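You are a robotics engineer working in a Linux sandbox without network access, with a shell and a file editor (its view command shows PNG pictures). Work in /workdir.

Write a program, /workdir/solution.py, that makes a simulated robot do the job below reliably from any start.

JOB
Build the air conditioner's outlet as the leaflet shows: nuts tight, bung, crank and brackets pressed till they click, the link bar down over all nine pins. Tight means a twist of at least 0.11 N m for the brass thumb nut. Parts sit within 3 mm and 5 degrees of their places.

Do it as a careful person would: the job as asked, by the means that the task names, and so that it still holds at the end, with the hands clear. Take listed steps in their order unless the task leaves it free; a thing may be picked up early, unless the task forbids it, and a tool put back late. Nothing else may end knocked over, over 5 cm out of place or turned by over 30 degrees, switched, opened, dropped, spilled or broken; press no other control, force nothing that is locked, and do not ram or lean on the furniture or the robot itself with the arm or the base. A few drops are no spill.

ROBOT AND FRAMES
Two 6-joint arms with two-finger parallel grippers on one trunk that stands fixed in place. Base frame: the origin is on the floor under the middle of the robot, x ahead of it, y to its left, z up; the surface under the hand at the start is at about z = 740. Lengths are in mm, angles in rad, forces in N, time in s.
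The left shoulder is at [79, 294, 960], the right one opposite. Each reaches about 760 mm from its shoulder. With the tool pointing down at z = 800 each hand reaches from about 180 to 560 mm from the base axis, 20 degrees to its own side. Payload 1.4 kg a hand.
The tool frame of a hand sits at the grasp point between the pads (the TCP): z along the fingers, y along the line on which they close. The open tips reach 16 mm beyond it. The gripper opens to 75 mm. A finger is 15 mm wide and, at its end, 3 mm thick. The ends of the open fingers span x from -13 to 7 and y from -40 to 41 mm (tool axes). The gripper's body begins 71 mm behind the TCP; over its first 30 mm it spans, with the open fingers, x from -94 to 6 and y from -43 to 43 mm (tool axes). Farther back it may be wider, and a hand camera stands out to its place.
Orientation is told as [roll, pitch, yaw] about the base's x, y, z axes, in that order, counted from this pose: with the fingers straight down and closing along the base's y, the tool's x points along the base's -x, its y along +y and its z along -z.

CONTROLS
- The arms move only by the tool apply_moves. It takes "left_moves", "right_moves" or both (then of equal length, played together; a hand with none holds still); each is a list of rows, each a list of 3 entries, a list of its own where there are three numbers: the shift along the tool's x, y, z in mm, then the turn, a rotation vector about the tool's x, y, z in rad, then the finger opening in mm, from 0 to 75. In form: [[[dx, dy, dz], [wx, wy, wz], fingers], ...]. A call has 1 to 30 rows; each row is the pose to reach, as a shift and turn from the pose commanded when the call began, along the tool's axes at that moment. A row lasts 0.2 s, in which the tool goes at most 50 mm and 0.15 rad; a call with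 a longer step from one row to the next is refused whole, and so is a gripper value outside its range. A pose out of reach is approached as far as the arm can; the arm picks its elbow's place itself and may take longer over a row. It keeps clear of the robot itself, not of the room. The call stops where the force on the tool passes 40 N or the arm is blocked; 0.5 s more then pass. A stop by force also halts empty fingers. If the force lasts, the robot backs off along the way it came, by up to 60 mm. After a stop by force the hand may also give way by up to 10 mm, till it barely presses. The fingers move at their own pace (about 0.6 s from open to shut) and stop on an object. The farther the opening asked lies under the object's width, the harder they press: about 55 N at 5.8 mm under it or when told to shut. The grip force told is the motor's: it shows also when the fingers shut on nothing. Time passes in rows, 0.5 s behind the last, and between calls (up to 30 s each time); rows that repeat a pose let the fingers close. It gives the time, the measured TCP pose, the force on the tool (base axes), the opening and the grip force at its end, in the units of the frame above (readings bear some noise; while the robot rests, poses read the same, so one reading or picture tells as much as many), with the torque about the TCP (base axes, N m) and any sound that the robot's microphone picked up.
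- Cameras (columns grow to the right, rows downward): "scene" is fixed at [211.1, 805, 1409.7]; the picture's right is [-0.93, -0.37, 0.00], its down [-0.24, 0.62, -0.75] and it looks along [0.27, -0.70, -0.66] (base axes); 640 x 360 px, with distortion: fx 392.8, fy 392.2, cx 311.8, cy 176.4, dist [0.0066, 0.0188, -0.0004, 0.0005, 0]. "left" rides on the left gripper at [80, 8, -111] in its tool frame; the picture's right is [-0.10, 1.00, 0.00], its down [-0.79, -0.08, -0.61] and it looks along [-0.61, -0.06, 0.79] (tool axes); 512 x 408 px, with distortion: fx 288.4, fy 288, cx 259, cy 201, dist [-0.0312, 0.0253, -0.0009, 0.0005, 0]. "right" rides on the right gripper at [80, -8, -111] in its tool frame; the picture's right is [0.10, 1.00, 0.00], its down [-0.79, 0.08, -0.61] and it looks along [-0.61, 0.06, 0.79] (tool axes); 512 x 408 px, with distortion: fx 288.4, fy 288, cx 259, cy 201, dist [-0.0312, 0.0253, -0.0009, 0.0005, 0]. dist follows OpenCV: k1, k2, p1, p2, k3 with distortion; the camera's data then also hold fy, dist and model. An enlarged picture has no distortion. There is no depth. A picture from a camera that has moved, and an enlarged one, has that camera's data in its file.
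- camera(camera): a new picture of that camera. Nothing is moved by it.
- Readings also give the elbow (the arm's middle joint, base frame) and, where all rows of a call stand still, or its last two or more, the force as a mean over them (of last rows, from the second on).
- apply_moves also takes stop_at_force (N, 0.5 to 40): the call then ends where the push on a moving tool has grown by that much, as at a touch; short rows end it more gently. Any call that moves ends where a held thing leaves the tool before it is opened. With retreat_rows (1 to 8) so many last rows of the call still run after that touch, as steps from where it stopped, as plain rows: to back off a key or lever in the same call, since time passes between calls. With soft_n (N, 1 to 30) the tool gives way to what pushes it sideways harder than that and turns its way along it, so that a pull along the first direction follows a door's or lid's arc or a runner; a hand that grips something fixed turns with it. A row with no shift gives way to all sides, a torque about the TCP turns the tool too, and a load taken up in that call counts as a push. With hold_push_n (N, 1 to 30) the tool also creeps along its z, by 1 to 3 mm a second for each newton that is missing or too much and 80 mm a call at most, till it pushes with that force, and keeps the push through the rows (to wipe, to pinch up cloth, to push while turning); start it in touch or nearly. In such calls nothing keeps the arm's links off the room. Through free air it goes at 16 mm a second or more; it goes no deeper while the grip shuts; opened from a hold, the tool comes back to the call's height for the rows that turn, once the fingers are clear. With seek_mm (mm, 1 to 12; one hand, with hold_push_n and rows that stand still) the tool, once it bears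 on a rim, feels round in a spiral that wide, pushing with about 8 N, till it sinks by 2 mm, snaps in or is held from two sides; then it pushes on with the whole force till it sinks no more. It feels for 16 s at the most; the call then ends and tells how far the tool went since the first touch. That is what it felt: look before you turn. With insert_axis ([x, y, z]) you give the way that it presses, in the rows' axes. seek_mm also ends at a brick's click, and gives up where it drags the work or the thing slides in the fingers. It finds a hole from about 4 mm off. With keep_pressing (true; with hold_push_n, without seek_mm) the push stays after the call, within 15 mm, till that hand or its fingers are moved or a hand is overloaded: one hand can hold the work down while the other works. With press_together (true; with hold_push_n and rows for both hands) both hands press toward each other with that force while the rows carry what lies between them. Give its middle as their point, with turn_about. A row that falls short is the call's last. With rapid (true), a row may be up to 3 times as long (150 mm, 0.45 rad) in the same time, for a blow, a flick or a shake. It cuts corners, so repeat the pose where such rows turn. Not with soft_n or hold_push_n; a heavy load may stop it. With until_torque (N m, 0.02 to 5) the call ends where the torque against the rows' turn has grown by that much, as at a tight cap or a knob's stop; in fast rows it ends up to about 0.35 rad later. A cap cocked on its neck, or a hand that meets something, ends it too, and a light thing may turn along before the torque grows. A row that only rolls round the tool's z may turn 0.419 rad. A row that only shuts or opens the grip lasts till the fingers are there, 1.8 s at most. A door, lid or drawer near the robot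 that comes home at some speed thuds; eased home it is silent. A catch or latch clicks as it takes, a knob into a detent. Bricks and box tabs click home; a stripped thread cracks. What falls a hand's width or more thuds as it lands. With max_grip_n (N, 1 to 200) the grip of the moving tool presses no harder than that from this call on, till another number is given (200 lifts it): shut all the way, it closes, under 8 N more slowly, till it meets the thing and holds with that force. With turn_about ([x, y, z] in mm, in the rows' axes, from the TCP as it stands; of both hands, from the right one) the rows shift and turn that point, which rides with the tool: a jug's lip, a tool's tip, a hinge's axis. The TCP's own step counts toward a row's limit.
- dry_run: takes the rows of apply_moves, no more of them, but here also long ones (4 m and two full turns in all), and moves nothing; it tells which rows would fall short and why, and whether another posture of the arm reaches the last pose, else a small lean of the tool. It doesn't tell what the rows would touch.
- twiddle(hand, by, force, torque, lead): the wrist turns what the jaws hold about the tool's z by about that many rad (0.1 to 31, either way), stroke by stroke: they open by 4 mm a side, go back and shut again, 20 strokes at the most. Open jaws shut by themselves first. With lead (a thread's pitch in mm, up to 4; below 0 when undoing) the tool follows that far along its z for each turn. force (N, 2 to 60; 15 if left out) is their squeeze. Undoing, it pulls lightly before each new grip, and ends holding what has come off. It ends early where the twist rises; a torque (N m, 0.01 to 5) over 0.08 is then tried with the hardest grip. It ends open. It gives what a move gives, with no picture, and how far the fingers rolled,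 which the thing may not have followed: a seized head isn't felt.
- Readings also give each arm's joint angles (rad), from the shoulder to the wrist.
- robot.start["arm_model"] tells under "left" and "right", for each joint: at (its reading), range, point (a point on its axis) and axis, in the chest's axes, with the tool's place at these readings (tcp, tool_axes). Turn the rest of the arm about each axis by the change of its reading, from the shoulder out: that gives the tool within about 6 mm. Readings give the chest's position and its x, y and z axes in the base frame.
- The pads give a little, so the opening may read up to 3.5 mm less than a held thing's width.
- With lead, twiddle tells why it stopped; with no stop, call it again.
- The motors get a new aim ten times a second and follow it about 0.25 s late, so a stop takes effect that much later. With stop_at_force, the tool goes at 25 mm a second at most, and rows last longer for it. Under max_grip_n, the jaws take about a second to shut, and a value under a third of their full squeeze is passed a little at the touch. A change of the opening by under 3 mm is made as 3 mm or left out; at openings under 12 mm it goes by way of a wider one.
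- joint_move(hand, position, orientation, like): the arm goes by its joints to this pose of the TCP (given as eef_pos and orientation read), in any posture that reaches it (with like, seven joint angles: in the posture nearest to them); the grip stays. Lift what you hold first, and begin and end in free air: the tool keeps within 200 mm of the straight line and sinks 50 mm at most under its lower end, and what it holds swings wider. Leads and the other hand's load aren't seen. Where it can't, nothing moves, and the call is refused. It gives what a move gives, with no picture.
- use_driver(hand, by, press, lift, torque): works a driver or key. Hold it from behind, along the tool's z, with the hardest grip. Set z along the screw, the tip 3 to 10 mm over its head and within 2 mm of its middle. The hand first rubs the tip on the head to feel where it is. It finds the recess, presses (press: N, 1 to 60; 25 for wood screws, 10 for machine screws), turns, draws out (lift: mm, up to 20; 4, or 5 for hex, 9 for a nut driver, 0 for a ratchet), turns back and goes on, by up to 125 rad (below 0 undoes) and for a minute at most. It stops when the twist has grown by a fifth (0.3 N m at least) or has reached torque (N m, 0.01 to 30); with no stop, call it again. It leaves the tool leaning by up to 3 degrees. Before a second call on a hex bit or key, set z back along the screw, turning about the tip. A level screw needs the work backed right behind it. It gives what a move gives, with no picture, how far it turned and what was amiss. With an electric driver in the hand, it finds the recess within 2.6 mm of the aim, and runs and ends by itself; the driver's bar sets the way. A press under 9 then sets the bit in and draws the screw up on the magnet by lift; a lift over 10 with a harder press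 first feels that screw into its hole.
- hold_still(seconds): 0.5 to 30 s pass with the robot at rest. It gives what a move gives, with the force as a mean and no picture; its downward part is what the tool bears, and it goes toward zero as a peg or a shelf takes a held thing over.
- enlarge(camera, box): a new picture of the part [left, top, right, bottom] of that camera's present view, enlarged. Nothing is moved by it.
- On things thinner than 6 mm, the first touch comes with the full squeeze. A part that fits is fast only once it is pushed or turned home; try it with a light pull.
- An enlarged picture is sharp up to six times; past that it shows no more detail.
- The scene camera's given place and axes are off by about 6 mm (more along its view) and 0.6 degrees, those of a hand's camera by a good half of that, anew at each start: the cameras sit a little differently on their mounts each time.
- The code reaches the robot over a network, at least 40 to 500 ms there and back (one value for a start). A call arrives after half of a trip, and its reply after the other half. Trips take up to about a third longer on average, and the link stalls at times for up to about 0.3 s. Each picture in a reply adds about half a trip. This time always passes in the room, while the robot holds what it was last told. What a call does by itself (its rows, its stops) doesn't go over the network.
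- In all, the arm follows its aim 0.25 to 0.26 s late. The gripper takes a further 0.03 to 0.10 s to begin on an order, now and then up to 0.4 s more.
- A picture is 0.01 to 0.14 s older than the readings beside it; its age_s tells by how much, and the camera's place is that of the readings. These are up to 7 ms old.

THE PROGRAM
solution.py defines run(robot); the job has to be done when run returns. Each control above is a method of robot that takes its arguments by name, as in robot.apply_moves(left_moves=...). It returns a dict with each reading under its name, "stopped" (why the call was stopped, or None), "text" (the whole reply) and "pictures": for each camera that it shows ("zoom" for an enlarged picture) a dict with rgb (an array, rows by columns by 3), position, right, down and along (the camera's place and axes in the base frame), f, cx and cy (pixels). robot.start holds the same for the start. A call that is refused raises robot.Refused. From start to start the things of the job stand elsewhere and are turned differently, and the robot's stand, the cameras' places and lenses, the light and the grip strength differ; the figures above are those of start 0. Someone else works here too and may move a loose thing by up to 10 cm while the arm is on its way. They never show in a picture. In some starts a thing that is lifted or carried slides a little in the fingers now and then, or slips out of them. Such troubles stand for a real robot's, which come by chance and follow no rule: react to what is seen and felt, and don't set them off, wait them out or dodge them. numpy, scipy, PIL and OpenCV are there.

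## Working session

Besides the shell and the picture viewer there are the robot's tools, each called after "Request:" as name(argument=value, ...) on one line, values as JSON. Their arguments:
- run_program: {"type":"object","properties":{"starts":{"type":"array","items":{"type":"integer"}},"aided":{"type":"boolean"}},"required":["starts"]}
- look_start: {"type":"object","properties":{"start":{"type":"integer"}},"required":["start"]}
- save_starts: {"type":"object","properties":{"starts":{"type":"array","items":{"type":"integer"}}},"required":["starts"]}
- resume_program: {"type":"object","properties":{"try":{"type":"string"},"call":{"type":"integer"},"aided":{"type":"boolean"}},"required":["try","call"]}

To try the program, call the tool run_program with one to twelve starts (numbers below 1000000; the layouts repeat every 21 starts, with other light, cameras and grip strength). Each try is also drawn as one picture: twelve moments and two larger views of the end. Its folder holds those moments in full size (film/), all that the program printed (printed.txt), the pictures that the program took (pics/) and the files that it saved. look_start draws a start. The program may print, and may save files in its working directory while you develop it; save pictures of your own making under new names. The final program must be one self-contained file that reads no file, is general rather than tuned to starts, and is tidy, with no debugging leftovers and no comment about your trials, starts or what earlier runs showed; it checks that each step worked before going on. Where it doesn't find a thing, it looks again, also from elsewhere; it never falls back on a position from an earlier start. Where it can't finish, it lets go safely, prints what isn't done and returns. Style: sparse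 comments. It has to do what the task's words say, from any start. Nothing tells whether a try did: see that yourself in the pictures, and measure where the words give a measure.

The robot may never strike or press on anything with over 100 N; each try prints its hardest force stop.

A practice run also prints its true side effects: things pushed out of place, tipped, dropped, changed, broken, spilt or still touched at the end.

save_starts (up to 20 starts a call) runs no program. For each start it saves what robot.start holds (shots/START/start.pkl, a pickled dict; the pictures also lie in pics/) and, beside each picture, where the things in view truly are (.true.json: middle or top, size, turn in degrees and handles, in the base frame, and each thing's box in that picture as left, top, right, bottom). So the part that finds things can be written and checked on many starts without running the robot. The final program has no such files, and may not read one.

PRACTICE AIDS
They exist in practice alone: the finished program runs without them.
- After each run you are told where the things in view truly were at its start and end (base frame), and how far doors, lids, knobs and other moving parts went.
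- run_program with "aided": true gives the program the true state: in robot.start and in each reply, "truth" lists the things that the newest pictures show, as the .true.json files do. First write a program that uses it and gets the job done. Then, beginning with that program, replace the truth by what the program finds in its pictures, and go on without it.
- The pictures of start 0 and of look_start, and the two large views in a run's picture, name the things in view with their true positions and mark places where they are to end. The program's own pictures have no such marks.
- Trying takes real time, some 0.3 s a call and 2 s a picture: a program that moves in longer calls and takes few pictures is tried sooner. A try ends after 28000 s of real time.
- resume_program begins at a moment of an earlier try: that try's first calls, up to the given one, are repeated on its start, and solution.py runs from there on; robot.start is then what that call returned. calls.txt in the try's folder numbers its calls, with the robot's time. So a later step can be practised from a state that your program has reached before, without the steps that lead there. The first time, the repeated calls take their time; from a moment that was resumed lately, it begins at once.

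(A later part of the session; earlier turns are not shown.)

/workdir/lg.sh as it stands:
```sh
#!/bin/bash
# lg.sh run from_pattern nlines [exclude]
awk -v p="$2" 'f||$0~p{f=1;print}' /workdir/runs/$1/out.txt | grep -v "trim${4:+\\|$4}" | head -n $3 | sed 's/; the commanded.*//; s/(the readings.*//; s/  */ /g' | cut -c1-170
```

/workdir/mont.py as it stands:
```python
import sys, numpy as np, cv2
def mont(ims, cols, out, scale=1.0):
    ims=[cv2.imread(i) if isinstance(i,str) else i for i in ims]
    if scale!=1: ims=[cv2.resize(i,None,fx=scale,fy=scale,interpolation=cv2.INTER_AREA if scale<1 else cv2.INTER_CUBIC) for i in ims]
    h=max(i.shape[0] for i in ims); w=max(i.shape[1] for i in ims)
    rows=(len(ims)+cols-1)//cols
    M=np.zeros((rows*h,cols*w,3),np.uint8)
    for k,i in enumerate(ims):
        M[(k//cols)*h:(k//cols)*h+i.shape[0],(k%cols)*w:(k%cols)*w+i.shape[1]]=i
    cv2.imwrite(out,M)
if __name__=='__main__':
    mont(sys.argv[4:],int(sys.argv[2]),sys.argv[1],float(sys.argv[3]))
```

```bash
cd /workdir; ./lg.sh 028_start73 'FIT bung' 150 'misfit'
```

```text
 100 c51 FIT bung [-20. 42. 5.6] cpu56
 134 c53 v27 see parts block 0.99/69 s10 [ 0.6 -3.9 0.3 -0.3 -0.1 -0.4] 
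 134 c54 v28 see bung 0.94/72 s4 [-0. 0. 3.5 -0.6 0. -0.3] 
 134 c54 examine bung True [ 322.7 -439.8 740.1] y-0 t0 w1.51
 134 c54 carry bung right w17.0 cost5.2 from [ 322.7 -442.9 767.3] y90 t10 to [508.3 -15.6 772.4] y-30 t10 base
 139 c56 v29 see bung 1.00/62 s5 [-1.4 -0.8 1.1 -0.6 0.3 -0.4] 
 142 c58 v30 see bung 1.00/62 s3 [-0.2 -0.4 0.9 -0.3 0.2 -0.3] 
 146 c60 v31 see bung 1.00/83 s4 [-0.1 -0.4 0.9 -0.3 0.1 -0.6] 
 153 c65 v32 held bung 0.98/41 s3 [ 0.3 -0.1 -1.9 0.7 -0.3 0.6] 
 153 c65 picked inhand [-0.5 0.2 -0.9 0.2 -0.5 0.5]
 153 c65 place w 14.6 54.3
 164 c69 v33 see base 0.98/341 s3 [ 1.9 -0.4 1. 0.2 0. -0.1] 
 164 c70 v34 see base 1.00/121 s2 [ 0.3 0. 0.4 0. -0.1 0. ] 
 164 c70 v34 held bung 1.00/28 s0 [ 0. 0. -0.1 0.3 0.2 0.2] 
 164 c70 at [-1.8 1.4 32.3] [ 0.2 -0.1 -0. ] F [ 0. -0.5 2.2]
 169 c72 v35 see base 0.81/88 s13 [-1. 0.7 0.4 0. -0.1 0.2] 
 169 c72 v35 held bung 1.00/31 s2 [ 0.7 -0. -1.1 -0.3 0.1 0.5] 
 169 c72 at [ 0.8 -0.9 10.1] [-0.1 -0. -0.4] F [2.1 1.1 1.7]
 172 c74 v36 see base 0.95/79 s0 [ 0.5 0.2 -0.6 0.2 -0.1 -0.1] 
 172 c74 v36 held bung 1.00/32 s1 [ 0.5 -0.1 -0.8 -0.3 0. 0.4] 
 172 c74 at [ 1.6 -1.7 4.7] [-0.5 -0.6 -0.5] F [1.8 1.6 4.7]
 176 c76 ! r F [4.4 3. 5.1] M [-0.04, 0.03, 0.0] z775.5 w 15.3
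 177 c77 ! r F [2.7 3. 8.5] M [-0.09, -0.01, 0.0] z774.4 w 15.3
 178 c78 ! r F [ 3.9 2.4 12.5] M [-0.11, 0.0, 0.0] z773.4 w 15.3
 179 c79 ! r F [ 2.7 2.6 16. ] M [-0.18, -0.04, 0.02] z772.5 w 15.3
 180 c80 ! r F [ 2. 0.6 18.9] M [-0.19, -0.03, -0.03] z771.5 w 15.3
 181 c81 ! r F [-0.1 -1.2 20.7] M [-0.26, -0.15, -0.01] z769.7 w 15.3
 182 c82 ! r F [ 0.2 -1.1 24.1] M [-0.25, -0.19, -0.02] z768.6 w 15.3
 184 c83 ! r F [ 1.5 -2.5 25.7] M [-0.26, -0.19, -0.01] z766.5 w 15.3
 185 c84 ! r F [-0.6 -3.1 26.7] M [-0.29, -0.3, -0.04] z762.7 w 15.3
 186 c85 ! r F [ 4.2 0. 30.6] M [-0.3, -0.3, 0.0] z756.5 w 15.3
 187 c86 ! r F [ 4.8 1.3 32.4] M [-0.19, -0.21, 0.05] z755.6 w 15.3
 188 c87 ! r F [ 6.3 0.2 34.5] M [-0.18, -0.3, 0.02] z754.9 w 15.3
 189 c88 ! r F [ 7.9 0.7 36.5] M [-0.22, -0.24, 0.07] z754.5 w 15.3
 190 c89 ! r F [ 0.9 -1.6 25.5] M [-0.06, -0.13, -0.03] z758.3 w 15.3
 191 c90 ! r F [ 0.2 0.2 21.4] M [-0.04, 0.15, 0.02] z764.4 w 15.3
 192 c91 ! r F [-0.4 1.3 13.9] M [0.03, 0.17, -0.01] z766.8 w 15.3
 193 c92 ! r F [-5.1 -4. 4.5] M [0.05, 0.15, 0.02] z768.9 w 15.3
 194 c93 ! r F [-3.6 -2.5 3. ] M [0.06, 0.17, 0.09] z769.5 w 15.3
 200 c96 v37 see base 0.49/328 s5 [-3.2 0.9 0.2 0. -0.1 -0.1] BAD
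 209 c99 v38 see base 0.86/253 s14 [ 5.6 -2.1 0.2 -0. -0.2 -1.5] 
 217 c102 v39 see base 0.97/345 s3 [ 2.4 0.3 0.1 0.1 0.1 -0.3] 
 220 c104 v40 see base 1.00/89 s12 [-0. 0.8 1.3 0. -0.2 0. ] 
 220 c104 v40 held bung 0.94/40 s7 [ 5.3 -0. -4.2 -0.2 16.8 -0.1] 
 220 c104 at [ 4.5 -2.9 15.1] [ -8.6 -14.6 0.1] F [2.9 2.9 0.1]
 225 c106 v41 see base 0.97/123 s3 [ 1.1 -0.5 0.4 0. -0.2 -0.1] 
 225 c106 v41 held bung 0.90/36 s4 [ 0.1 0.1 0.4 -0.2 2.6 -0.1] 
 225 c106 at [ 1.5 0.7 12.1] [-1.3 -2.1 -0.2] F [-5. -2.5 0.6]
 228 c108 v42 see base 0.78/128 s2 [ 0.5 0.2 0.5 0.1 -0.1 0. ] 
 228 c108 v42 held bung 0.90/36 s1 [ 0.1 0. -0.1 -0.2 0.7 -0.1] 
 228 c108 at [ 1.3 -0.2 11.4] [-0.7 -0.8 -0.2] F [-2.2 -0.7 -0.9]
 237 c111 v43 see base 0.90/111 s3 [ 2.9 -1. 0.7 -0. -0.8 -0.1] 
 237 c111 v43 held bung 0.90/37 s0 [ 0.2 -0. -0.2 -0.1 0.4 -0.1] 
 237 c111 at [-0.2 -0. 4.3] [-0.3 -0.3 -0.1] F [4.5 3.6 1.2]
 241 c113 ! r F [-7.2 -4.2 1.9] M [-0.03, -0.07, 0.03] z771.3 w 15.3
 242 c114 ! r F [1.7 1.7 7.4] M [-0.01, 0.06, -0.02] z770.3 w 15.3
 243 c115 ! r F [-3.2 -1.5 8.8] M [-0.01, -0.02, -0.01] z768.6 w 15.3
 244 c116 ! r F [-2.6 -1.9 10.7] M [-0.07, 0.01, 0.01] z767.2 w 15.3
 245 c117 ! r F [ 3.2 2.5 15.2] M [-0.12, 0.05, 0.02] z765.7 w 15.3
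 246 c118 ! r F [ 2.3 1.4 19.8] M [-0.12, 0.07, 0.02] z764.5 w 15.3
 248 c119 ! r F [ 1.3 0.8 21.1] M [-0.18, 0.01, -0.02] z763.0 w 15.3
 249 c120 ! r F [-1.4 0. 26.1] M [-0.13, -0.02, 0.05] z761.4 w 15.3
 250 c121 ! r F [-1. -0.8 27. ] M [-0.2, -0.09, -0.02] z758.5 w 15.3
 251 c122 ! r F [ 2.4 1.8 27.9] M [-0.2, -0.03, 0.02] z756.2 w 15.3
 252 c123 ! r F [-1.6 -1. 30.3] M [-0.23, -0.13, -0.04] z755.4 w 15.3
 253 c124 ! r F [-0.7 -1.1 33. ] M [-0.27, -0.23, -0.05] z754.6 w 15.3
 254 c125 ! r F [ 4.5 3. 35. ] M [-0.35, -0.08, -0.02] z754.2 w 15.3
 255 c126 ! r F [-4.4 -2.1 35.6] M [-0.28, -0.23, -0.05] z753.6 w 15.3
 256 c127 ! r F [-1.2 -1.9 27.4] M [-0.19, -0.1, 0.02] z759.3 w 15.3
 257 c128 ! r F [-2. -1.8 20.9] M [-0.15, -0.01, -0.09] z763.7 w 15.3
 259 c129 ! r F [-4.9 -2.3 13.3] M [-0.13, -0.09, -0.02] z765.6 w 15.3
 260 c130 ! r F [-7.4 -4.6 5.4] M [-0.05, -0.03, 0.03] z767.2 w 15.3
 261 c131 ! r F [2.7 3.1 5. ] M [-0.18, 0.03, -0.04] z767.8 w 15.3
 262 c132 ! r F [4.2 2.6 2.6] M [-0.06, 0.04, -0.02] z768.6 w 15.3
 266 c135 v44 see base 0.61/310 s3 [-12.1 1.3 0.4 0.1 -0. -0. ] 
 273 c137 v45 see base 0.62/116 s7 [-1.7 -0.3 0.3 -0.1 0.2 -0. ] 
 273 c137 v45 held bung 0.88/36 s1 [ 0.4 -0. -0.5 -0.2 0.6 -0.1] 
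 273 c137 at [ 1.1 -1.3 9.4] [-0.2 -0.4 0.1] F [ 5.7 3.4 -3.7]
 276 c139 v46 see base 0.08/137 s3 [ 0.5 -0.5 -0.2 -0. -0. -0. ] BAD
 276 c139 v46 held bung 0.84/36 s0 [ 0.3 -0. -0.4 -0.1 0.4 -0.1] 
 276 c139 at [ 0.1 -0.9 11.2] [-0.2 -0.1 0.2] F [-4.2 -2.4 -1.7]
 286 c142 v47 see base 0.92/106 s3 [ 2.5 -0.9 1.1 0.3 -1.1 -0.1] 
 286 c142 v47 held bung 0.76/37 s0 [ 0.1 -0. -0.2 -0.1 0.1 -0.1] 
 286 c142 at [-0.6 -0.2 3.4] [-0.2 0.1 0.3] F [-2. -0.9 -1.7]
 290 c144 ! r F [-3.7 -2. 0.6] M [-0.03, -0.04, -0.01] z770.5 w 15.3
 291 c145 ! r F [5.8 3.7 5.8] M [-0.07, 0.05, -0.04] z769.9 w 15.3
 292 c146 ! r F [-6.2 -4.8 7.7] M [-0.07, -0.02, -0.03] z768.6 w 15.3
 293 c147 ! r F [-4.4 -3.4 11.5] M [-0.12, -0.05, -0.05] z767.5 w 15.3
 294 c148 ! r F [ 3. 1.7 15.4] M [-0.03, 0.08, -0.03] z766.4 w 15.3
 295 c149 ! r F [ 1.5 1.9 18.2] M [-0.17, -0.01, 0.0] z765.2 w 15.3
 296 c150 ! r F [ 1.8 1.1 21.6] M [-0.15, 0.02, 0.01] z763.1 w 15.3
 297 c151 ! r F [ 2.4 1. 24.8] M [-0.18, 0.06, 0.02] z762.0 w 15.3
 298 c152 ! r F [-1.6 -1.2 26.5] M [-0.17, -0.09, -0.03] z759.2 w 15.3
 299 c153 ! r F [ 2.1 0.3 26.7] M [-0.25, -0.02, 0.02] z757.6 w 15.3
 300 c154 ! r F [ 2.1 2.8 30. ] M [-0.31, 0.02, 0.03] z756.3 w 15.3
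 302 c155 ! r F [ 2.6 1. 32.5] M [-0.23, -0.14, -0.03] z755.5 w 15.3
 303 c156 ! r F [ 3.6 2.6 34.7] M [-0.26, -0.09, -0.03] z754.8 w 15.3
 304 c157 ! r F [ 4.5 2. 35.9] M [-0.29, -0.11, 0.01] z754.6 w 15.3
 305 c158 ! r F [-0.5 -0.2 26.2] M [-0.31, -0.08, 0.02] z760.1 w 15.3
 306 c159 ! r F [ 2.1 1.1 20.9] M [-0.24, 0.06, -0.04] z764.2 w 15.3
 307 c160 ! r F [-1.1 -1.3 12.3] M [-0.18, -0.03, -0.05] z766.2 w 15.3
 308 c161 ! r F [-6.7 -4.7 5.6] M [-0.08, -0.05, -0.02] z767.6 w 15.3
 309 c162 ! r F [-4.2 -2.8 4. ] M [-0.08, -0.07, -0.03] z768.0 w 15.3
 310 c163 ! r F [-7.4 -5. 2.9] M [-0.1, -0.07, -0.05] z768.3 w 15.3
 315 c166 v48 see base 0.65/306 s5 [-11.2 -1.5 0.8 0.1 0. 0.1] 
 315 c166 put_back
 315 c166 refuges [('[ 322.7 -439.8 740.1] y-0 t0', 0, np.float64(2.5)), ('[ 308. -332. 755.] y0 t0', 0, np.float64(3.0))]
 315 c166 place w 15.3 53.8
 327 c169 v49 held bung 0.88/33 s0 [ 0. -0. -0.1 -0.1 0.1 -0.1] 
 327 c169 at [ 2.6 -1.7 26.6] [-0.3 -0.5 0. ] F [-1.7 -0.6 0.7]
 330 c171 v50 held bung 0.89/39 s0 [ 0.1 -0. -0.3 -0.3 -0. -0.1] 
 330 c171 at [ 4.1 -14.5 16.3] [-3.9 -0.8 -0.3] F [-1.8 -1.4 23.3]
 334 c172 placed F [-4.2 0. 33.2]
 334 c172 release w 15.3
 338 c174 PRINT again: the bung does not go in
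 343 c176 v51 see parts block 0.23/64 s1 [ 0.3 -1.1 -0.3 -0.1 0. -0.2] BAD
 343 c176 forget nut [ 370.5 -368. 755. ] y0 t0
 343 c176 forget crank [ 372.4 -412.4 746.5] y-94 t90
 343 c177 v52 see bung 0.34/65 s11 [ 8.7 -16.8 0.9 -3.3 -0.7 0. ] BAD
 343 c177 examine bung False [ 325.8 -457.3 750.6] y165 t5 w0.00
 348 c179 v53 see parts block 0.42/83 s3 [ 1.2 -1.4 -0.8 -0.3 -0. -0.2] BAD
 348 c180 v54 see bung 0.90/80 s19 [ 4.6 -13.8 8.6 1.2 0.3 0.2] 
 348 c180 examine bung True [ 331.7 -469. 754.1] y165 t4 w0.00
 353 c183 v56 see bung 0.96/78 s8 [-1.8 -3.1 1.6 -0.4 0.2 0.1] 
 353 c183 carry bung right w17.0 cost4.3 from [ 329.2 -468.9 782.1] y45 t4 to [492.5 -18.4 771.3] y-31 t0 base
 358 c185 v57 see bung 1.00/52 s0 [ 0.1 0.2 0.3 -0.1 0.4 0.1] 
 362 c187 v58 see bung 1.00/52 s1 [ 0.1 -0.5 0.4 -0.1 0.4 0. ] 
 365 c189 v59 see bung 0.95/81 s1 [0.1 0.2 0.3 0.5 0.6 0.2] 
 375 c195 v60 held bung 0.93/43 s2 [ 0.8 -0.1 -1.9 0.3 0. -0.7] 
 375 c195 picked inhand [-0.3 0.1 0.1 0.2 -0.2 -0.6]
 375 c195 place w 15.3 53.7
 387 c199 v61 see base 0.05/336 s0 [-0.3 0.1 0. 0. 0. 0.4] BAD
 397 c202 v62 see base 0.07/219 s5 [-4.8 0.3 -0.7 -0. 0.3 0.1] BAD
 403 c204 v63 see base 0.01/111 s0 [-0.1 -0. -0. -0. 0. 0. ] BAD
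 409 c206 v64 see base 0.04/192 s1 [-1.9 0.9 -0.1 0. 0.1 0. ] BAD
 415 c208 v65 see base 0.05/115 s1 [-1.7 0. -0.2 -0. 0.1 -0.1] BAD
 422 c211 v66 see base 0.04/337 s0 [-1.2 0.4 0.1 0. 0. 0.3] BAD
 433 c214 v67 see base 0.06/211 s7 [-7. 0.7 -0.7 -0. 0.3 0.4] BAD
 439 c216 v68 see base 0.02/112 s1 [ 0.8 2.3 0.3 0.1 -0.1 -0.1] BAD
 444 c218 v69 see base 0.04/187 s3 [-5. 0.9 -0.4 0. 0.2 -0. ] BAD
 451 c220 v70 see base 0.06/107 s8 [-5.9 0.1 -0.6 -0. 0.2 -1.3] BAD
 451 c220 put_back
 451 c220 refuges [('[ 329.8 -470. 756.1] y165 t4', 0, np.float64(2.7)), ('[ 336. -328. 754.9] y0 t0', 0, np.float64(3.3))]
 451 c220 place w 15.3 53.2
 460 c222 v71 held bung 0.93/28 s0 [ 0.3 -0. -0.5 -0. 0.1 -0.1] 
 460 c222 at [-0.5 -0.2 25.4] [-0.1 0.2 0.3] F [-0.7 -0.1 1.1]
 463 c224 v72 held bung 0.94/30 s0 [ 0.2 0. -0.3 -0. 0. -0.1] 
 463 c224 at [ 0.3 -0.6 8.5] [-0.1 0.2 0.2] F [-0.8 0.7 0.9]
 466 c225 placed F [ 0.2 -1.9 9.4]
 466 c225 release w 15.3
```

```bash
cd /workdir; cat src/plan.py
```

```text
# ---------------------------------------------------------------- room for the gripper

def skin(rings, step):
    """Points on the sides of a solid."""
    pts = []
    for a, b in zip(rings, rings[1:]):
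        for t in np.linspace(0, 1, int(np.linalg.norm(b - a, axis=1).max() / step) + 2):
            ring = a + (b - a) * t
            for p, q in zip(ring, np.roll(ring, -1, 0)):
                pts += list(np.linspace(p, q, int(np.linalg.norm(q - p) / step) + 1, endpoint=False))
    return np.array(pts)


def gripper_cloud():
    """Points on the shut gripper, the side that each opens to, and the grade of berth that it needs."""
    groups = [(skin(s, (4, 7, 12)[i % 3]), 1 - 2 * (i // 3), i % 3) for i, s in enumerate(finger_solids(0))]
    bulk = [block(-96, 8, -46, 46, -92, -52), block(-96, 8, -1, 1, -53, -52), block(-75, -13, -30, 30, -195, -92),
            [level(oblong(62, 86, -22, 22), -103), level(oblong(66, 98, -22, 22), -122), level(oblong(40, 80, -22, 22), -150)],
            block(0, 60, -8, 8, -128, -116)]
    groups += [(skin(s, 15), 0, 2) for s in bulk]
    return (np.vstack([g[0] for g in groups]).astype(np.float32),
            *(np.concatenate([np.full(len(g[0]), g[k]) for g in groups]) for k in (1, 2)))


CLOUD, CLOUD_SIDE, CLOUD_GRADE = gripper_cloud()
BERTHS = ((1, 0.8), (3, 2.5), (6, 7), (14, 22), (26, 28))


class Relief:
    """The height of what stands at each place, grown by each berth (sideways, upwards)."""

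    def __init__(self, things, low=(-100, -760), high=(1020, 820), floor=TABLE, extra=None):
        self.low = vec(*low)
        self.height = np.full(tuple(np.subtract(high, low)), floor, np.float32)
        for shape, T, grow in things:
            for rings, (normals, offsets) in zip(shape.solids, shape.hulls):
                normals = normals @ T[:3, :3].T
                self.add(apply(T, np.vstack(rings)), normals, offsets + normals @ T[:3, 3], grow)
            if shape.well is not None:
                cv2.fillConvexPoly(self.height, np.int32((apply(T, shape.well)[:, :2] - self.low)[:, ::-1] * 16), TABLE + 4, shift=4)
        if extra is not None:
            self.height = np.maximum(self.height, extra(self))
        grown, maps, last = self.height, [], 0
        for aside, above in BERTHS:
            grown, last = cv2.dilate(grown, disc(aside - last)), aside
            maps.append(grown + above)
        self.maps = np.array(maps)

    def add(self, corners, normals, offsets, grow):
        at = np.clip(np.floor(corners[:, :2].min(0) - self.low - grow - 1), 0, None).astype(int)
        to = np.clip(np.ceil(corners[:, :2].max(0) - self.low + grow + 2), 0, None).astype(int)
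        part = self.height[at[0]:to[0], at[1]:to[1]]
        if part.size:
            mask = np.zeros(part.shape, np.uint8)
            cv2.fillConvexPoly(mask, cv2.convexHull(np.int32((corners[:, :2] - self.low - at)[:, ::-1] * 16)), 1, shift=4)
            top, roofs = np.full(part.shape, -1e4, np.float32), normals[:, 2] > 0.3
            planes = (offsets[roofs] - (np.argwhere(mask) + self.low + at) @ normals[roofs, :2].T) / normals[roofs, 2]
            top[mask > 0] = planes.min(1, initial=corners[:, 2].max())
            np.maximum(part, cv2.dilate(top, disc(grow)), part)

    def cells(self, pts):
        i = np.clip((pts[..., :2] - (self.low - 0.5).astype(np.float32)).astype(np.int32), 0, np.array(self.height.shape) - 1)
        return i[..., 0], i[..., 1]

    def over(self, pts, grade):
        """How far the lowest of the points lies over its berth."""
        return (pts[..., 2] - self.maps[(grade,) + self.cells(pts)]).min(-1)

    def room(self, Ts, openings, more=0, least=0):
        """The same for the gripper at each of the tool poses."""
        out = np.zeros(len(Ts))
        grade = np.clip(CLOUD_GRADE + more, least, len(BERTHS) - 1)
        for i in range(0, len(Ts), 500):
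            T = Ts[i:i + 500].astype(np.float32)
            half = (np.broadcast_to(openings, len(Ts))[i:i + 500, None, None] * CLOUD_SIDE[:, None] / 2).astype(np.float32)
            out[i:i + 500] = self.over(CLOUD @ T[:, :3, :3].transpose(0, 2, 1) + T[:, None, :3, 3] + half * T[:, None, :3, 1], grade)
        return out


# ---------------------------------------------------------------- grips

ALL_ROUND = range(0, 180, 15)
STANDING, LYING = np.eye(4), rot_y(math.pi / 2)
NUT_GRIP, NUT_OPENING = 9.8, 29.0
PADS = (((0, 0, 8.5), 0.0), ((1, 0, 12.5), 0.3), ((3, 0, 14), 0.8))
# Where a part can be held: the point between the pads, about how wide it is there,
# the headings of the closing line in the given axes, and a cost.
HOLDS = {
    BUNG: [((0, 0, 13.5), 17, STANDING, [90], 0), ((0, 0, 15), 17, STANDING, [90], 0.3)],
    NUT: [((0, 0, NUT_GRIP), 19.8, STANDING, [90], 0)],
    MOTOR: [((0, 0, z), 28.2, STANDING, range(60, 121, 10), c) for z, c in ((11, 0), (15.5, 0.6))] +
           [((0, 0, 27.5), 5, STANDING, ALL_ROUND, 2)],
    CRANK: [((0, 0, z), 13, STANDING, (0, 30, 60, 84, 96, 120, 150), 0) for z in (13, 17, 21, 29)] + [((0, 0, 17.5), 35, LYING, [0], 2)] +
           [((x, 7.55, 32), 28.1, STANDING, [90], 1.2 + abs(x) / 3) for x in (-1, 0, 1)],
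    BRACKET: [((x, 0, z), 30, STANDING, [90], abs(x) / 5) for x in (-2, 0, 2) for z in (19, 28)] +
             [((0, y, z), 11.8, STANDING, [0], c) for y, z, c in ((0, 18, 0), (10, 28, 0.5), (-10, 28, 0.5))] +
             [((x, y * s, z), w, LYING, [90 + a * s for a in angles], 2) for x in (-1.5, 1.5) for s in (1, -1)
              for y, z, w, angles in ((0, 22.6, 38.5, (30, 40)), (2.6, 18.2, 41.5, (53, 63)), (7, 17.5, 35, (90,)))],
    VANE: [((0, y, z), 2.5, STANDING, [0], abs(y) / 30) for y, z in ((2, 46), (-3, 42), (-8, 40), (-13, 38), (-18, 35), (11, 42), (15, 36))] +
          [((0, 17, z), 4.4, STANDING, ALL_ROUND, 7) for z in (60, 62.3)] +
          [((0, -1.7, z), 46.2, STANDING, [90], 1.5) for z in (25, 35)] + [((0, 0, 4.5), 7.8, STANDING, range(0, 180, 30), 3)] +
          [((x * s, -1.7, 23), 46.2, STANDING, [90 + 5 * s], 2 + x / 2) for s in (1, -1) for x in (-1.5, -0.5, 0.5, 1.5, 2.5)],
    BAR: [((x, 0, z), w, STANDING, [a], c + abs(x) / 45) for x in (-111.5, -31.5, 48.5)
          for z, w, a, c in ((6, 13.9, 90, 0), (9, 23.4, 0, 0.6), (10, 23.4, 0, 1))],
    LOUVRE: [((x, 0, 1), 42, STANDING, [90], abs(x) / 40) for x in range(-100, 101, 5)],
    BASE: [((x, RAIL_Y, 11), 22, STANDING, [90], abs(x) / 100) for x in range(-165, 100, 40)] +
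          [((x, 61.8, 15), 3.2, STANDING, [90], 0.5 + abs(x) / 100) for x in range(-165, 100, 40)] +
          [((x, y, 11), 18, STANDING, [0], 2.5) for x, y in SOCKETS]}
SPARES = (14.0, 9.0, 6.0, 4.5)
# How far over its seat a part may be when the fingers open.
LEFT_AT = {BUNG: -1.5, MOTOR: 1.5, NUT: 5.0, CRANK: -1.0, VANE: 1.0, BAR: 1.0, BRACKET: -1.5, LOUVRE: 1.0}


class Grips:
    """Every way to hold a kind of part, as tool poses in the part's axes."""

    def __init__(self, kind):
        self.kind, self._clear = kind, {}
        rows = []
        for centre, nominal, axes, headings, cost in HOLDS[kind]:
            pts = kind.shape.points[np.linalg.norm(kind.shape.points - centre, axis=1) < 130]
            for yaw in [a - 90 + flip for a in headings for flip in (0, 180)[:2 if kind.turn == 360 else 1]]:
                for pitch in sorted({*range(-180, 180, 10), -135, -45, 45, 55, 65, 135}) if kind in SMALL else range(-50, 51, 5):
                    for pad, extra in PADS:
                        G = pose(centre) @ axes @ aimed((0, 0, 0), yaw, pitch) @ pose(-vec(*pad))
                        local = apply(inv(G), pts)
                        near = local[np.abs(local[:, 1]) < nominal / 2 + 25]
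                        low, high = self.shut(near)
                        if abs(high - low - nominal) < 1.2:
                            extra += 1.5 * any(abs(np.ptp(self.shut(near - 2 * way)) - nominal) > 1.2 for way in (UP, -G[2, :3]))
                            G = G @ shift(y=(low + high) / 2)
                            span = 2 * np.abs(local[:, 1] - (low + high) / 2).max()
                            rows.append((G, high - low, span, apply(G, pad), cost + extra))
        self.G, self.width, self.span, self.centre, self.cost = map(np.array, zip(*rows))

    @staticmethod
    def rim(pts):
        """How far the points lie within the fingers' outline, as seen along the closing line."""
        x, _, z = pts.T
        return np.minimum(np.minimum(16 - z, 7 - x), (x - np.interp(z, (-54, -33, -11.4, 16), (-96, -49, -26, -5.5))) * 0.8)

    @staticmethod
    def shut(pts):
        """Where the two pads meet these points, if they do so well inside their rims and nothing else is met."""
        (_, y, z), rim = pts.T, Grips.rim(pts)
        pad = (rim > 1.2) & (z > -11)
        if not pad.any():
            return 0, 0
        low, high = y[pad].min(), y[pad].max()
        out = np.maximum(low - y, y - high)
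        met = (rim > -0.6) & (z > -95) & (out > np.interp(z, (-50, -49, -33, -11.4), (-99, 3, 2, 0.5)))
        return (0, 0) if met.any() else (low, high)

    def clear(self, T):
        """For each grip, the width that the fingers must open past to come down over the part at T; inf if none will do."""
        key = tuple(np.round(T[2, :3], 2))
        if key not in self._clear:
            R = pose(R=T[:3, :3])
            Ts, clear = R @ self.G, np.full(len(self.G), np.inf)
            own = Relief([(self.kind.shape, R, 0)], (-240, -240), (240, 240), -1000)
            for widths in (self.width, self.span):
                k = np.flatnonzero((Ts[:, 2, 2] < -0.3) & (np.abs(Ts[:, 2, 1]) < 0.45) & (clear == np.inf) & (widths < 62))
                k = k[own.room(Ts[k], widths[k] + SPARES[2]) > 0]
                clear[k] = widths[k]
            self._clear[key] = clear
        return self._clear[key]


def upright(kind, T):
    """A round part's pose, spun so that its x leans up as far as it can."""
    return T @ rot_z(math.atan2(T[2, 1], T[2, 0])) if kind.turn == 0 and abs(T[2, 2]) < 0.95 else T


def likenesses(kind):
    return [rot_z(a * DEG) for a in range(0, 360, kind.turn or 15)]


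Site = collections.namedtuple('Site', 'T anchor entry cost')
Leg = collections.namedtuple('Leg', 'hand G width centre site onto cost first_clear last_clear index')


class Planner:
    """Finds grips, places to change the grip at, and ways through the air."""

    def __init__(self, scene):
        self.scene, self.belief, self.grips, self.shunned = scene, scene.belief, functools.lru_cache(Grips), []
        feet = Shape([rod(64, 800, 1400, root(hand)[:2]) for hand in SIDE], step=500)
        self.body = Relief([(BEAM, np.eye(4), 0), (feet, np.eye(4), 0)], high=(200, 820), floor=0)

    def relief(self, but=None):
        things = [(BEAM, np.eye(4), 0)]
        for t in sorted(self.scene.standing(but), key=lambda t: t.kind not in BOARDS):
            known = t.seat is not None or t in self.belief.things
            things.append((t.kind.shape, t.T, 8 if t.kind is LEAFLET else 0 if known else 4))
        return Relief(things, extra=self.strange)

    def spread(self, relief, grid):
        """A map on the scene's coarse grid, brought to the relief's."""
        M = np.array([[CELL, 0, GRID_Y[0] - relief.low[1]], [0, CELL, GRID_X[0] - relief.low[0]]])
        return cv2.warpAffine(grid.astype(np.uint8), M, relief.height.shape[::-1]) > 0

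    def strange(self, relief):
        """Things that are no part of the job are given a hand's width."""
        return TABLE + np.float32(45) * self.spread(relief, self.scene.strange)

    def postures(self, hand, Ts):
        x = self.belief.x[self.belief.part(hand)]
        return joints(hand, inv(about(root(hand), x[Belief.ROOT])) @ Ts) - x[:6]

    def reach(self, hand, Ts, rise=45):
        return np.minimum(slack(self.postures(hand, Ts)), slack(self.postures(hand, raised(Ts, rise))))

    def allowed(self, hand, Ts, openings):
        """Whether the robot, which goes by its own readings, takes these poses to be clear of its body."""
        ok = Ts[:, 0, 3] > 340
        k = np.flatnonzero(~ok)
        if len(k):
            read = np.array([forward(hand, q) for q in self.postures(hand, Ts[k])])
            ok[k] = self.body.room(read, np.broadcast_to(openings, len(Ts))[k], least=2) > 0
        return ok

    def price(self, relief, hand, Ts, widths, clears, weight=1.0):
        """What it costs to hold something with each of these tool poses; inf where it can't be done."""
        ease = self.reach(hand, Ts)
        cost = weight * (np.arccos(np.clip(-Ts[:, 2, 2], -1, 1)) / 0.75) ** 2 + np.interp(ease, (0.045, 0.1, 0.17), (2.3, 0.6, 0))
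        cost[ease < 0.045] = np.inf
        for openings, more, fine in ((clears + SPARES[3], 0, np.inf), (widths, 0, np.inf), (clears + SPARES[2], 0, 1.0),
                                     (clears + SPARES[0], 0, 0.5), (clears + SPARES[1], 1, 0.7)):
            k = np.flatnonzero(cost < np.inf)
            cost[k[relief.room(Ts[k], openings[k], more) < 0]] += fine
        k = np.flatnonzero(cost < np.inf)
        cost[k[~self.allowed(hand, Ts[k], clears[k] + SPARES[0])]] = np.inf
        return cost

    def prices(self, relief, kind, T, only=None, weight=1.0):
        """For each hand and grip, the price with the part at T and which likeness of it has that."""
        grips, like = self.grips(kind), np.array(likenesses(kind))
        cost = np.full((len(SIDE), len(grips.G), len(like)), np.inf)
        clears = np.array([grips.clear(T @ S) for S in like]).T
        for h, hand in enumerate(SIDE):
            g, s = np.nonzero((clears < np.inf) & (True if only is None else only[h][:, None]))
            if len(g) and shoulder_distance(hand, T[:3, 3]) < 800:
                cost[h, g, s] = self.price(relief, hand, T @ like[s] @ grips.G[g], grips.width[g], clears[g, s], weight)
        return cost.min(2), cost.argmin(2)

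    def possible(self, arm, T):
        """Whether the tool can go there with what it holds."""
        return self.reach(arm.hand, T[None], 20)[0] > 0.005 and self.relief().room(T[None], arm.grip_width)[0] > -3.5

    def opening(self, thing, T, clear):
        """How wide the fingers may open around the part with the tool at T."""
        relief = self.relief(thing)
        return min(clear + next((s for s in SPARES if relief.room(T[None], clear + s)[0] > 0), SPARES[-1]), 75)

    def way(self, arm, goal, opening):
        """Postures that lead up, across and down to the goal."""
        relief, hand, widest = self.relief(), arm.hand, max(opening, arm.width)

        def room(Ts):
            over = relief.room(Ts, widest, 4)
            if arm.held:
                load = apply(arm.held.T, arm.held.kind.shape.points[::5])
                over = np.minimum(over, relief.over(load @ Ts[:, :3, :3].transpose(0, 2, 1) + Ts[:, None, :3, 3], 4))
            return over

        def within(q):
            return np.clip(q, Q_LOW + 0.035, Q_HIGH - 0.035)

        ends = np.array([arm.pose(), goal])
        up, down = ([within(joints(hand, arm.aim(raised(T, rise)))) for rise in np.linspace(0, need, math.ceil(need / 25) + 1)]
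< truncated lines 273-350 >
...f, kind, pose(move) @ upright(kind, thing.T))[0]
                far = shoulder_distance(nearest_hand(p), p)
                if cost.min() < np.inf or 580 < far < shoulder_distance(nearest_hand(p), p - move) - 15:
                    ease = np.log1p(np.isfinite(cost).sum()) - min(cost.min(), 20)
                    options.append((np.linalg.norm(move) / 60 + far / 150 - ease, ways[-1][0]))
        return [move for _, move in sorted(options, key=lambda o: o[0])]

    @contextlib.contextmanager
    def drawn_in(self, far):
        """The scene as it would be with the base that much nearer, and the rack pushed along by it."""
        scene = self.scene
        with self.belief.trial():
            scene.base.T = shift(-far) @ scene.base.T
            for rack in scene.all(RACK):
                push = max(RACK.high[1] + BASE.high[1] - abs(apply(inv(scene.base.T), rack.middle())[1]), 0)
                for thing in [rack] + scene.loose(BAR) + scene.loose(LOUVRE):
                    thing.T = shift(-push * (far > 0)) @ thing.T
            yield

    def shortfall(self, thing, goal, margin=0, dearest=np.inf):
        """By how much the base lies too far away for the part to be put in its place."""
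        for far in range(0, 150, 6):
            with self.drawn_in(far - margin):
                if thing.kind not in SMALL and self.grippable(thing, thing.T):
                    leg = self.leg(thing, goal)
                    served = leg and leg.cost < dearest
                else:
                    served = self.grippable(thing, raised(self.world(goal), LEFT_AT[thing.kind]))
            if served:
                return far
        return 0

    def late_shortfall(self, spare):
        """The same for the long parts, which ask most of the arms' reach; up to spare mm are given for an easier grip."""
        scene, things, far = self.scene, self.scene.things, [0]
        for i, task in enumerate(TASKS):
            if task.kind not in SMALL:
                fitted = [Thing(t.kind, seat=t.seat) for t in TASKS[:i]]
                scene.things = [t for t in things if all(t.kind is not f.kind for f in fitted)] + fitted
                for thing in scene.loose(task.kind):
                    goal = Site(task.seat, scene.base, task.entry, 0)
                    far += [self.shortfall(thing, goal, 6), spare and min(self.shortfall(thing, goal, 6, 8), spare)]
        scene.things = things
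        return max(far)

    def haul(self, far):
        """The hand and the grip with which the base is best slid that much nearer."""
        base, grips = self.scene.base, self.grips(BASE)
        cost = grips.cost
        for share in (0, 1):
            with self.drawn_in(share * far):
                cost = cost + self.prices(self.relief(base), BASE, base.T)[0]
        h, g = np.unravel_index(cost.argmin(), cost.shape)
        return (list(SIDE)[h], grips.G[g], grips.width[g]) if cost[h, g] < np.inf else None

    def stroke(self, nut, centre):
        """The hand, pitch, pad point and the two yaws of the longest clockwise stroke about centre."""
        relief, yaws, best = self.relief(nut), np.arange(-360, 360, 5), (0, None)
        for hand in [h for h in SIDE if shoulder_distance(h, centre) < 760]:
            for pitch in range(0, 51, 5):
                for pad, extra in PADS:
                    Ts = np.array([aimed(centre, yaw, pitch) @ pose(-vec(*pad)) for yaw in yaws[:72]])
                    ok = self.reach(hand, Ts, 25) > 0.07
                    ok[ok] = relief.room(Ts[ok], NUT_OPENING) > 0
                    edges = np.flatnonzero(np.diff(np.concatenate([[0], ok, ok, [0]]))).reshape(-1, 2)
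                    for first, end in edges:
                        worth = min(yaws[end - 1] - yaws[first], 180) - 1.5 * pitch - 30 * extra + 200
                        if worth > best[0] and end - first > 5:
                            middle, half = (yaws[end - 1] + yaws[first]) / 2, min(yaws[end - 1] - yaws[first], 180) / 2
                            best = worth, (hand, pitch, vec(*pad), middle + half, middle - half)
        return best[1]

    def clearings(self, relief, radius):
        """Flat, free spots before each arm and between them."""
        height = relief.height
        edge = cv2.dilate(height, disc(1)) > cv2.erode(height, disc(1)) + 0.3
        inland = cv2.erode(self.scene.table().astype(np.uint8), disc(36 / CELL)) > 0
        fit_for = self.spread(relief, self.scene.bare & inland) & (height == TABLE)
        for thing in self.scene.things:
            if thing.kind in BOARDS:
                fit_for |= np.abs(height - thing.T[2, 3] - BOARDS[thing.kind]) < 0.4
                for x, y, r, _ in HOLLOWS.get(thing.kind, ()):
                    i, j = relief.cells(apply(thing.T, (x, y, 0)))
                    edge[i - r:i + r, j - r:j + r] = True
        free = cv2.distanceTransform((fit_for & ~edge).astype(np.uint8), cv2.DIST_L2, 3)
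        away = cv2.distanceTransform((height < TABLE + 24).astype(np.uint8), cv2.DIST_L2, 3)
        cells = np.argwhere((free > radius)[::4, ::4]) * 4
        worth = np.minimum(free, radius + 15)[tuple(cells.T)] + 0.5 * np.minimum(away, 110)[tuple(cells.T)]
        spots = []
        for wish in [(x, y * s) for x, y in ((330, 300), (450, 300), (330, 70), (450, 70)) for s in (1, -1)] * bool(len(cells)):
            i, j = cells[(worth - 0.4 * np.linalg.norm(cells + relief.low - wish, axis=1)).argmax()]
            spot = vec(*(relief.low + (i, j)), height[i, j])
            spots += [spot] * all(np.linalg.norm(spot - s) > 40 for s in spots)
        return spots

    def sites(self, relief, kind, T, spare_seats):
        """Where a part that lies at T could be set down to be taken anew."""
        sites = []
        yaws = [rot_z(a * DEG) for a in range(0, 360, 30)]
        if kind is VANE:
            holes = [(b, shift(x, y, 5)) for b in self.scene.all(VANE_BLOCK) for x, y in VANE_NESTS]
            for anchor, at in holes + [(self.scene.base, seat) for seat in spare_seats]:
                sites += [Site(at @ yaw, anchor, 10, 0.5) for yaw in yaws]
        if kind is BRACKET:
            sites += [Site(shift(115, y, 4.7) @ rot_z(math.pi / 2), b, 10.3, 0.3) for b in self.scene.all(PARTS_BLOCK) for y in (-25, 25)]
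        rests = kind.rests[:{CRANK: 3, BRACKET: 2, MOTOR: 1, BUNG: 2, NUT: 2, VANE: 3}.get(kind, 0)]
        if not kind.turn:
            # A round part that is let go a little aslant rights itself.
            rests = rests + [kind.set_down(rot_y(10 * DEG))]
        level = pose(R=upright(kind, T)[:3, :3])
        if kind in SMALL and level[2, 2] < 0.7 and all(np.linalg.norm(level[2, :3] - r[2, :3]) > 0.15 for r in rests):
            rests = rests + [kind.set_down(level)]
        for spot in self.clearings(relief, 0.6 * kind.radius + 4) if rests else ():
            for rest in rests:
                stands = rest[2, 2] > 0.99
                fee = ({VANE: 9, BRACKET: 2} if stands else {BUNG: 3, NUT: 3, VANE: 3}).get(kind, 0.5)
                sites += [Site(pose(spot) @ yaw @ rest, None, 0, fee)
                          for yaw in yaws[:(kind.turn // 30 or 1) if stands else None]]
        pts = kind.shape.points[::3]
        return [s for s in sites for p in [apply(self.world(s), pts)]
                if relief.over(p[p[:, 2] > p[:, 2].min() + s.entry + 3.5], 1) > 0]

    def home(self, thing):
        """The site at which the part lies now."""
        board = next((t for t, inside in self.scene.beneath(thing.middle()) if inside > 0), None)
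        if board is None or board.kind is RACK:
            return Site(thing.T, None, 0, 0)
        depth = TABLE + BOARDS[board.kind] - apply(thing.T, thing.kind.shape.corners)[:, 2].min()
        return Site(inv(board.T) @ thing.T, board, depth * (depth > 5 and thing.T[2, 2] > 0.98), 0)

    def refuges(self, arm, leg, home, spare_seats):
        """Legs to where the held part can be left the way up that it was; the best hole first, if that is better than any flat place."""
        thing, relief, was = arm.held, self.relief(), self.world(home)
        kind, options = thing.kind, []
        home = home._replace(cost=9 * (kind is VANE and not home.entry and was[2, 2] > 0.9) - 0.5)
        for site in [home] + self.sites(relief, kind, was, spare_seats):
            T = self.world(site)
            ontos = np.array([S for S in likenesses(kind) if (T @ S)[2, :3] @ was[2, :3] > 0.95])
            if len(ontos):
                widths = np.full(len(ontos), leg.width)
                cost = self.price(relief, arm.hand, T @ ontos @ inv(thing.T), widths, widths - leg.width + leg.first_clear)
                cost += site.cost + shoulder_distance(nearest_hand(T[:3, 3]), T[:3, 3]) / 100
                options.append(leg._replace(site=site, onto=ontos[cost.argmin()], cost=min(cost.min(), 50 + site.cost), last_clear=leg.first_clear))
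        options = sorted((o for o in options if o.cost < 40 or o.site is home), key=lambda o: o.cost)
        return options[:1] + [o for o in options[1:] if not o.site.entry][:1]

    @staticmethod
    def world(site):
        return site.T if site.anchor is None else site.anchor.T @ site.T

    def shun(self, leg):
        """A grip that has failed, and those much like it, cost more from now on."""
        self.shunned.append(leg.index)

    def dislike(self, hand, Gs):
        return sum(0.8 * (np.abs(Gs - G)[:, :3, :3].max((1, 2)) < 0.1) for h, G in self.shunned if h == hand) + np.zeros(len(Gs))

    def pinches(self, thing, relief):
        """Tool poses, as low as there is room, at which the fingers would shut on the part; with width and cost."""
        pts, rows = apply(thing.T, thing.kind.shape.points), []
        own = Relief([(thing.kind.shape, thing.T, 0)], floor=0)
        for yaw, pitch, roll, ahead in itertools.product(range(-180, 180, 10), (-30, -15, 0, 15, 30, 45, 55), (0, -15, 15),
                                                         (-16, -8, 0, 8, 16)):
            T = lowest = aimed(thing.middle() + apply(rot_z(yaw * DEG), (ahead, 0, -3)), yaw, pitch, roll) @ shift(z=-11)
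            width = min(np.ptp(pts @ T[:3, 1]), 60)
            for _ in range(3):
                T = raised(lowest, max(0.2 - relief.room(np.array([lowest] * 2), width + vec(0, SPARES[2])).min(), 0))
                local = apply(inv(T), pts)
                low, high = Grips.shut(local)
                lowest, T, width = *(A @ shift(y=(low + high) / 2) for A in (lowest, T)), high - low
            if 2 < width < 68 and own.room(T[None], width + SPARES[2])[0] > 0:
                near = local[Grips.rim(local) > 1.2]
                a, b = (near[np.abs(near[:, 1] - y) < 0.7][:, ::2] for y in (low, high))
                askew = np.linalg.norm(a[:, None] - b, axis=2).min() / width
                unsure = sum(abs(np.ptp(Grips.shut(local - 2 * way)) - width) > 1.2 for way in vec(T[2, :3], (1, 0, 0), (-1, 0, 0)))
                rows += [(T, width, 12 * askew + 1.5 * unsure)] * bool(askew < 0.35)
        return rows

    def rough_leg(self, thing):
        """Where none of the usual grips serves: any pinch that will lift the part, and a clearing to leave it in."""
        kind, relief, options = thing.kind, self.relief(thing), []
        rows = self.pinches(thing, relief)
        lying = kind.set_down(pose(R=thing.T[:3, :3]))
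        sites = np.array([pose(spot) @ rot_z(a * DEG) @ lying for spot in self.clearings(relief, kind.radius + 5) for a in range(0, 360, 30)])
        if not rows or not len(sites):
            return None
        Ts, widths, costs = map(np.array, zip(*rows))
        Gs, bare = inv(thing.T) @ Ts, Relief([], floor=0)
        for hand in SIDE:
            cost = costs + self.price(relief, hand, Ts, widths, widths) + 3 * self.dislike(hand, Gs)
            for i in [i for i in np.argsort(cost)[:5] if cost[i] < np.inf]:
                drop = max(1 - bare.room((lying @ Gs[i])[None], widths[i] + SPARES[0])[0], 0)
                there, width = raised(sites, drop), np.full(len(sites), widths[i])
                total = cost[i] + drop / 3 + self.price(relief, hand, there @ Gs[i], width, width)
                total += np.abs([shoulder_distance(hand, T[:3, 3]) - 350 for T in there]) / 50
                options.append(Leg(hand, Gs[i], widths[i], apply(Gs[i], (0, 0, 11)), Site(there[total.argmin()], None, 0, 0),
                                   np.eye(4), total.min(), widths[i], widths[i], (hand, Gs[i])))
        return min((leg for leg in options if leg.cost < np.inf), key=lambda leg: leg.cost, default=None)

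    def leg(self, thing, goal, spare_seats=(), detours=True, give=0.0):
        """The first pick and place of the cheapest way to bring the part to the goal.

        With give, the fingertips may come to rest on what lies around the part, that much short of their grip."""
        kind, relief = thing.kind, self.relief(thing)
        grips, like = self.grips(kind), likenesses(kind)
        now, end = upright(kind, thing.T), self.world(goal)
        relief.maps[0] -= give
        first, first_like = self.prices(relief, kind, now)
        relief.maps[0] += give
        last, last_like = self.prices(relief, kind, raised(end, LEFT_AT[kind]), weight=4.0 if kind in CLICKING else 2.0)
        last += 2 * grips.cost * (kind in CLICKING)
        carry = np.array([grips.cost + 2.5 + self.dislike(hand, grips.G) for hand in SIDE])
        total, sites, there = [first + carry + last], [goal], [last_like]
        if total[0].min() > 9 and detours and first.min() < np.inf and last.min() < np.inf:
            between = self.sites(relief, kind, now, spare_seats)
            for only in (np.isfinite(first) | np.isfinite(last), None):
                if between and min(t.min() for t in total) > (9 if only is not None else 18):
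                    cost, which = map(np.array, zip(*[self.prices(relief, kind, self.world(s), only) for s in between]))
                    fee = np.array([s.cost + sum(gap(self.world(s), T)[0] for T in (now, end)) / 700 for s in between])[:, None, None]
                    onward = (cost + carry + last).min((1, 2), keepdims=True) + fee
                    for _ in range(2 * (only is None)):
                        onward = np.minimum(onward, (cost + carry + (cost + onward).min(0)).min((1, 2), keepdims=True) + fee)
                    total, sites, there = total + list(first + carry + cost + onward), sites + between, there + list(which)
        s, h, g = np.unravel_index(np.argmin(total), np.shape(total))
        if total[s][h, g] == np.inf:
            return None
        S, onto = inv(thing.T) @ now @ like[first_like[h, g]], like[there[s][h, g]]
        return Leg(list(SIDE)[h], S @ grips.G[g], grips.width[g], apply(S, grips.centre[g]), sites[s], onto @ inv(S),
                   total[s][h, g], grips.clear(thing.T @ S)[g], grips.clear(self.world(sites[s]) @ onto)[g], (list(SIDE)[h], grips.G[g]))
```

```bash
cd /workdir; R=runs/028_start73; python mont.py v/a.jpg 4 0.75 $R/v034.jpg $R/v035.jpg $R/v036.jpg $R/v037.jpg $R/v040.jpg $R/v043.jpg $R/v044.jpg $R/v045.jpg $R/v047.jpg $R/v048.jpg $R/v049.jpg $R/v050.jpg; grep -n -i "snap\|click" $R/calls.txt | head; sed -n 72,96p $R/calls.txt | cut -c1-200
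```

```text
72 169.3 s enlarge
73 172.3 s apply_moves
74 172.6 s enlarge
75 174.9 s apply_moves
76 176.0 s apply_moves
77 177.0 s apply_moves
78 178.0 s apply_moves
79 179.2 s apply_moves
80 180.3 s apply_moves
81 181.3 s apply_moves
82 182.4 s apply_moves
83 183.5 s apply_moves
84 184.6 s apply_moves
85 185.7 s apply_moves
86 186.8 s apply_moves
87 187.9 s apply_moves
88 188.9 s apply_moves
89 190.0 s apply_moves
90 191.1 s apply_moves
91 192.2 s apply_moves
92 193.2 s apply_moves
93 194.3 s apply_moves
94 196.8 s apply_moves
95 199.5 s apply_moves
96 199.8 s camera
```

View /workdir/v/a.jpg

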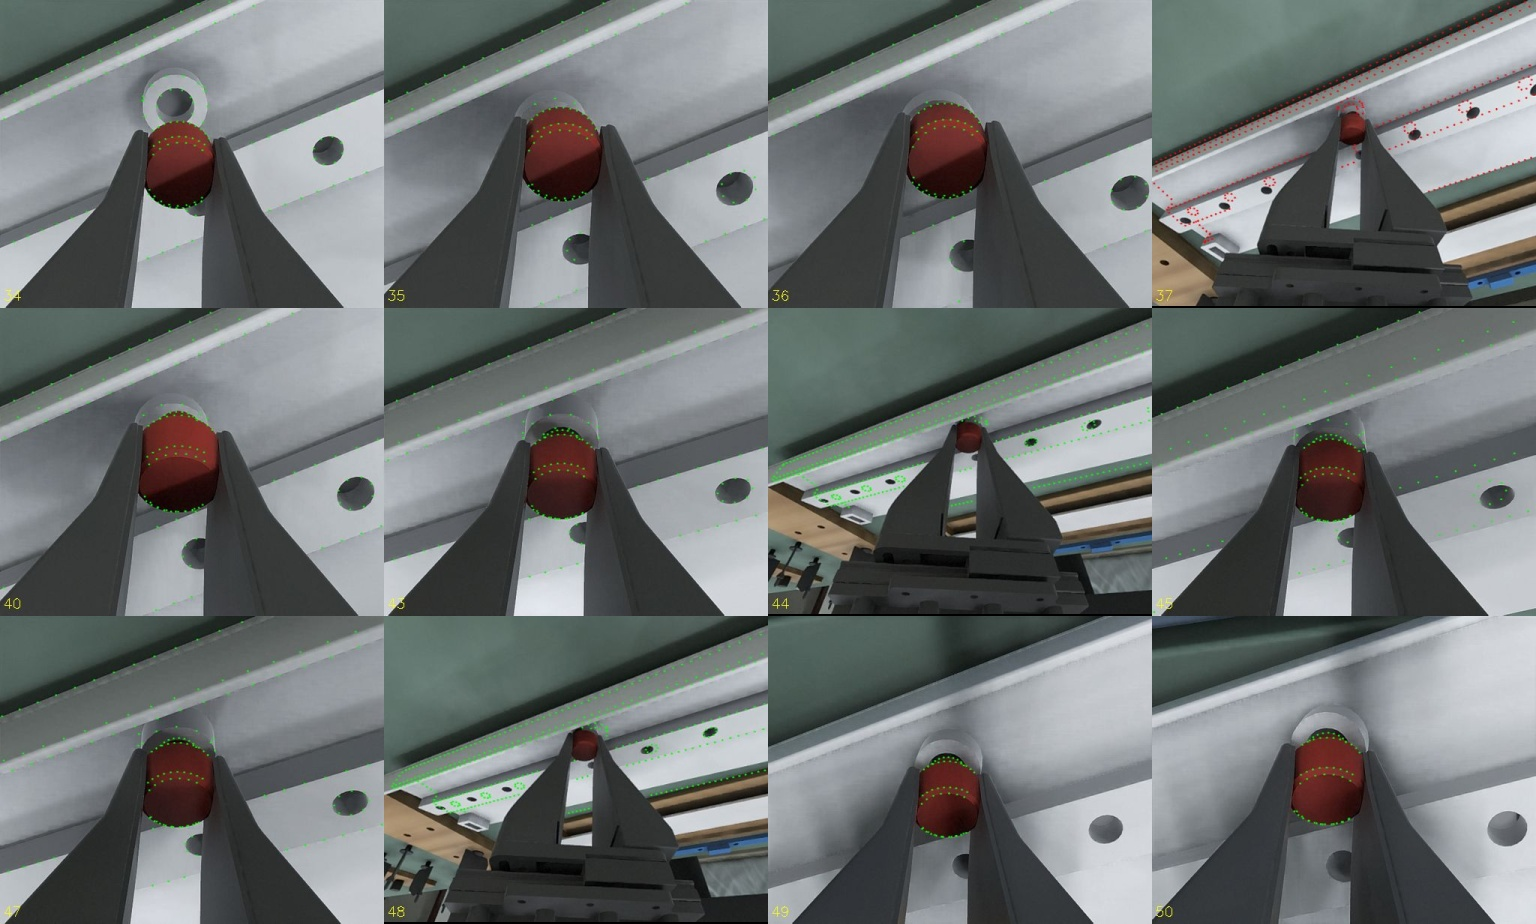

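```bash
cd /workdir; R=runs/028_start73; python mont.py v/a.jpg 3 1.2 $R/v034.jpg $R/v035.jpg $R/v036.jpg $R/v040.jpg $R/v041.jpg $R/v043.jpg; grep -n "BUNG\|DRAIN" src/parts.py
```

```text
10:DRAIN = (-20.0, 42.0)
19:              block(-205, 111.7, 60.2, 63.35, 4.2, 22.4), rod(9.1, 4.2, 13.1, DRAIN)]
20:    holes = [level(circle(4.3, 16, (x, RAIL_Y)), RAIL_TOP) for x in VANE_X] + [level(circle(5.2, 20, DRAIN), 13.1)]
152:BUNG = Kind('bung', bung_shape(), RED, ups=ANY_WAY + ((0.88, 0, 0.48),), turn=0)
161:SMALL = (BUNG, NUT, CRANK, BRACKET, MOTOR, VANE)
162:CLICKING = (BUNG, CRANK, BRACKET)
167:                 [(MOTOR_X, RAIL_Y, 12, 28.0), (*DRAIN, 5, 9.5)] + [(x, y, 10, 7.5) for x, y in SOCKETS],
182:STEPS = ((BUNG, [shift(*DRAIN, 5.6)], 7.5),
```

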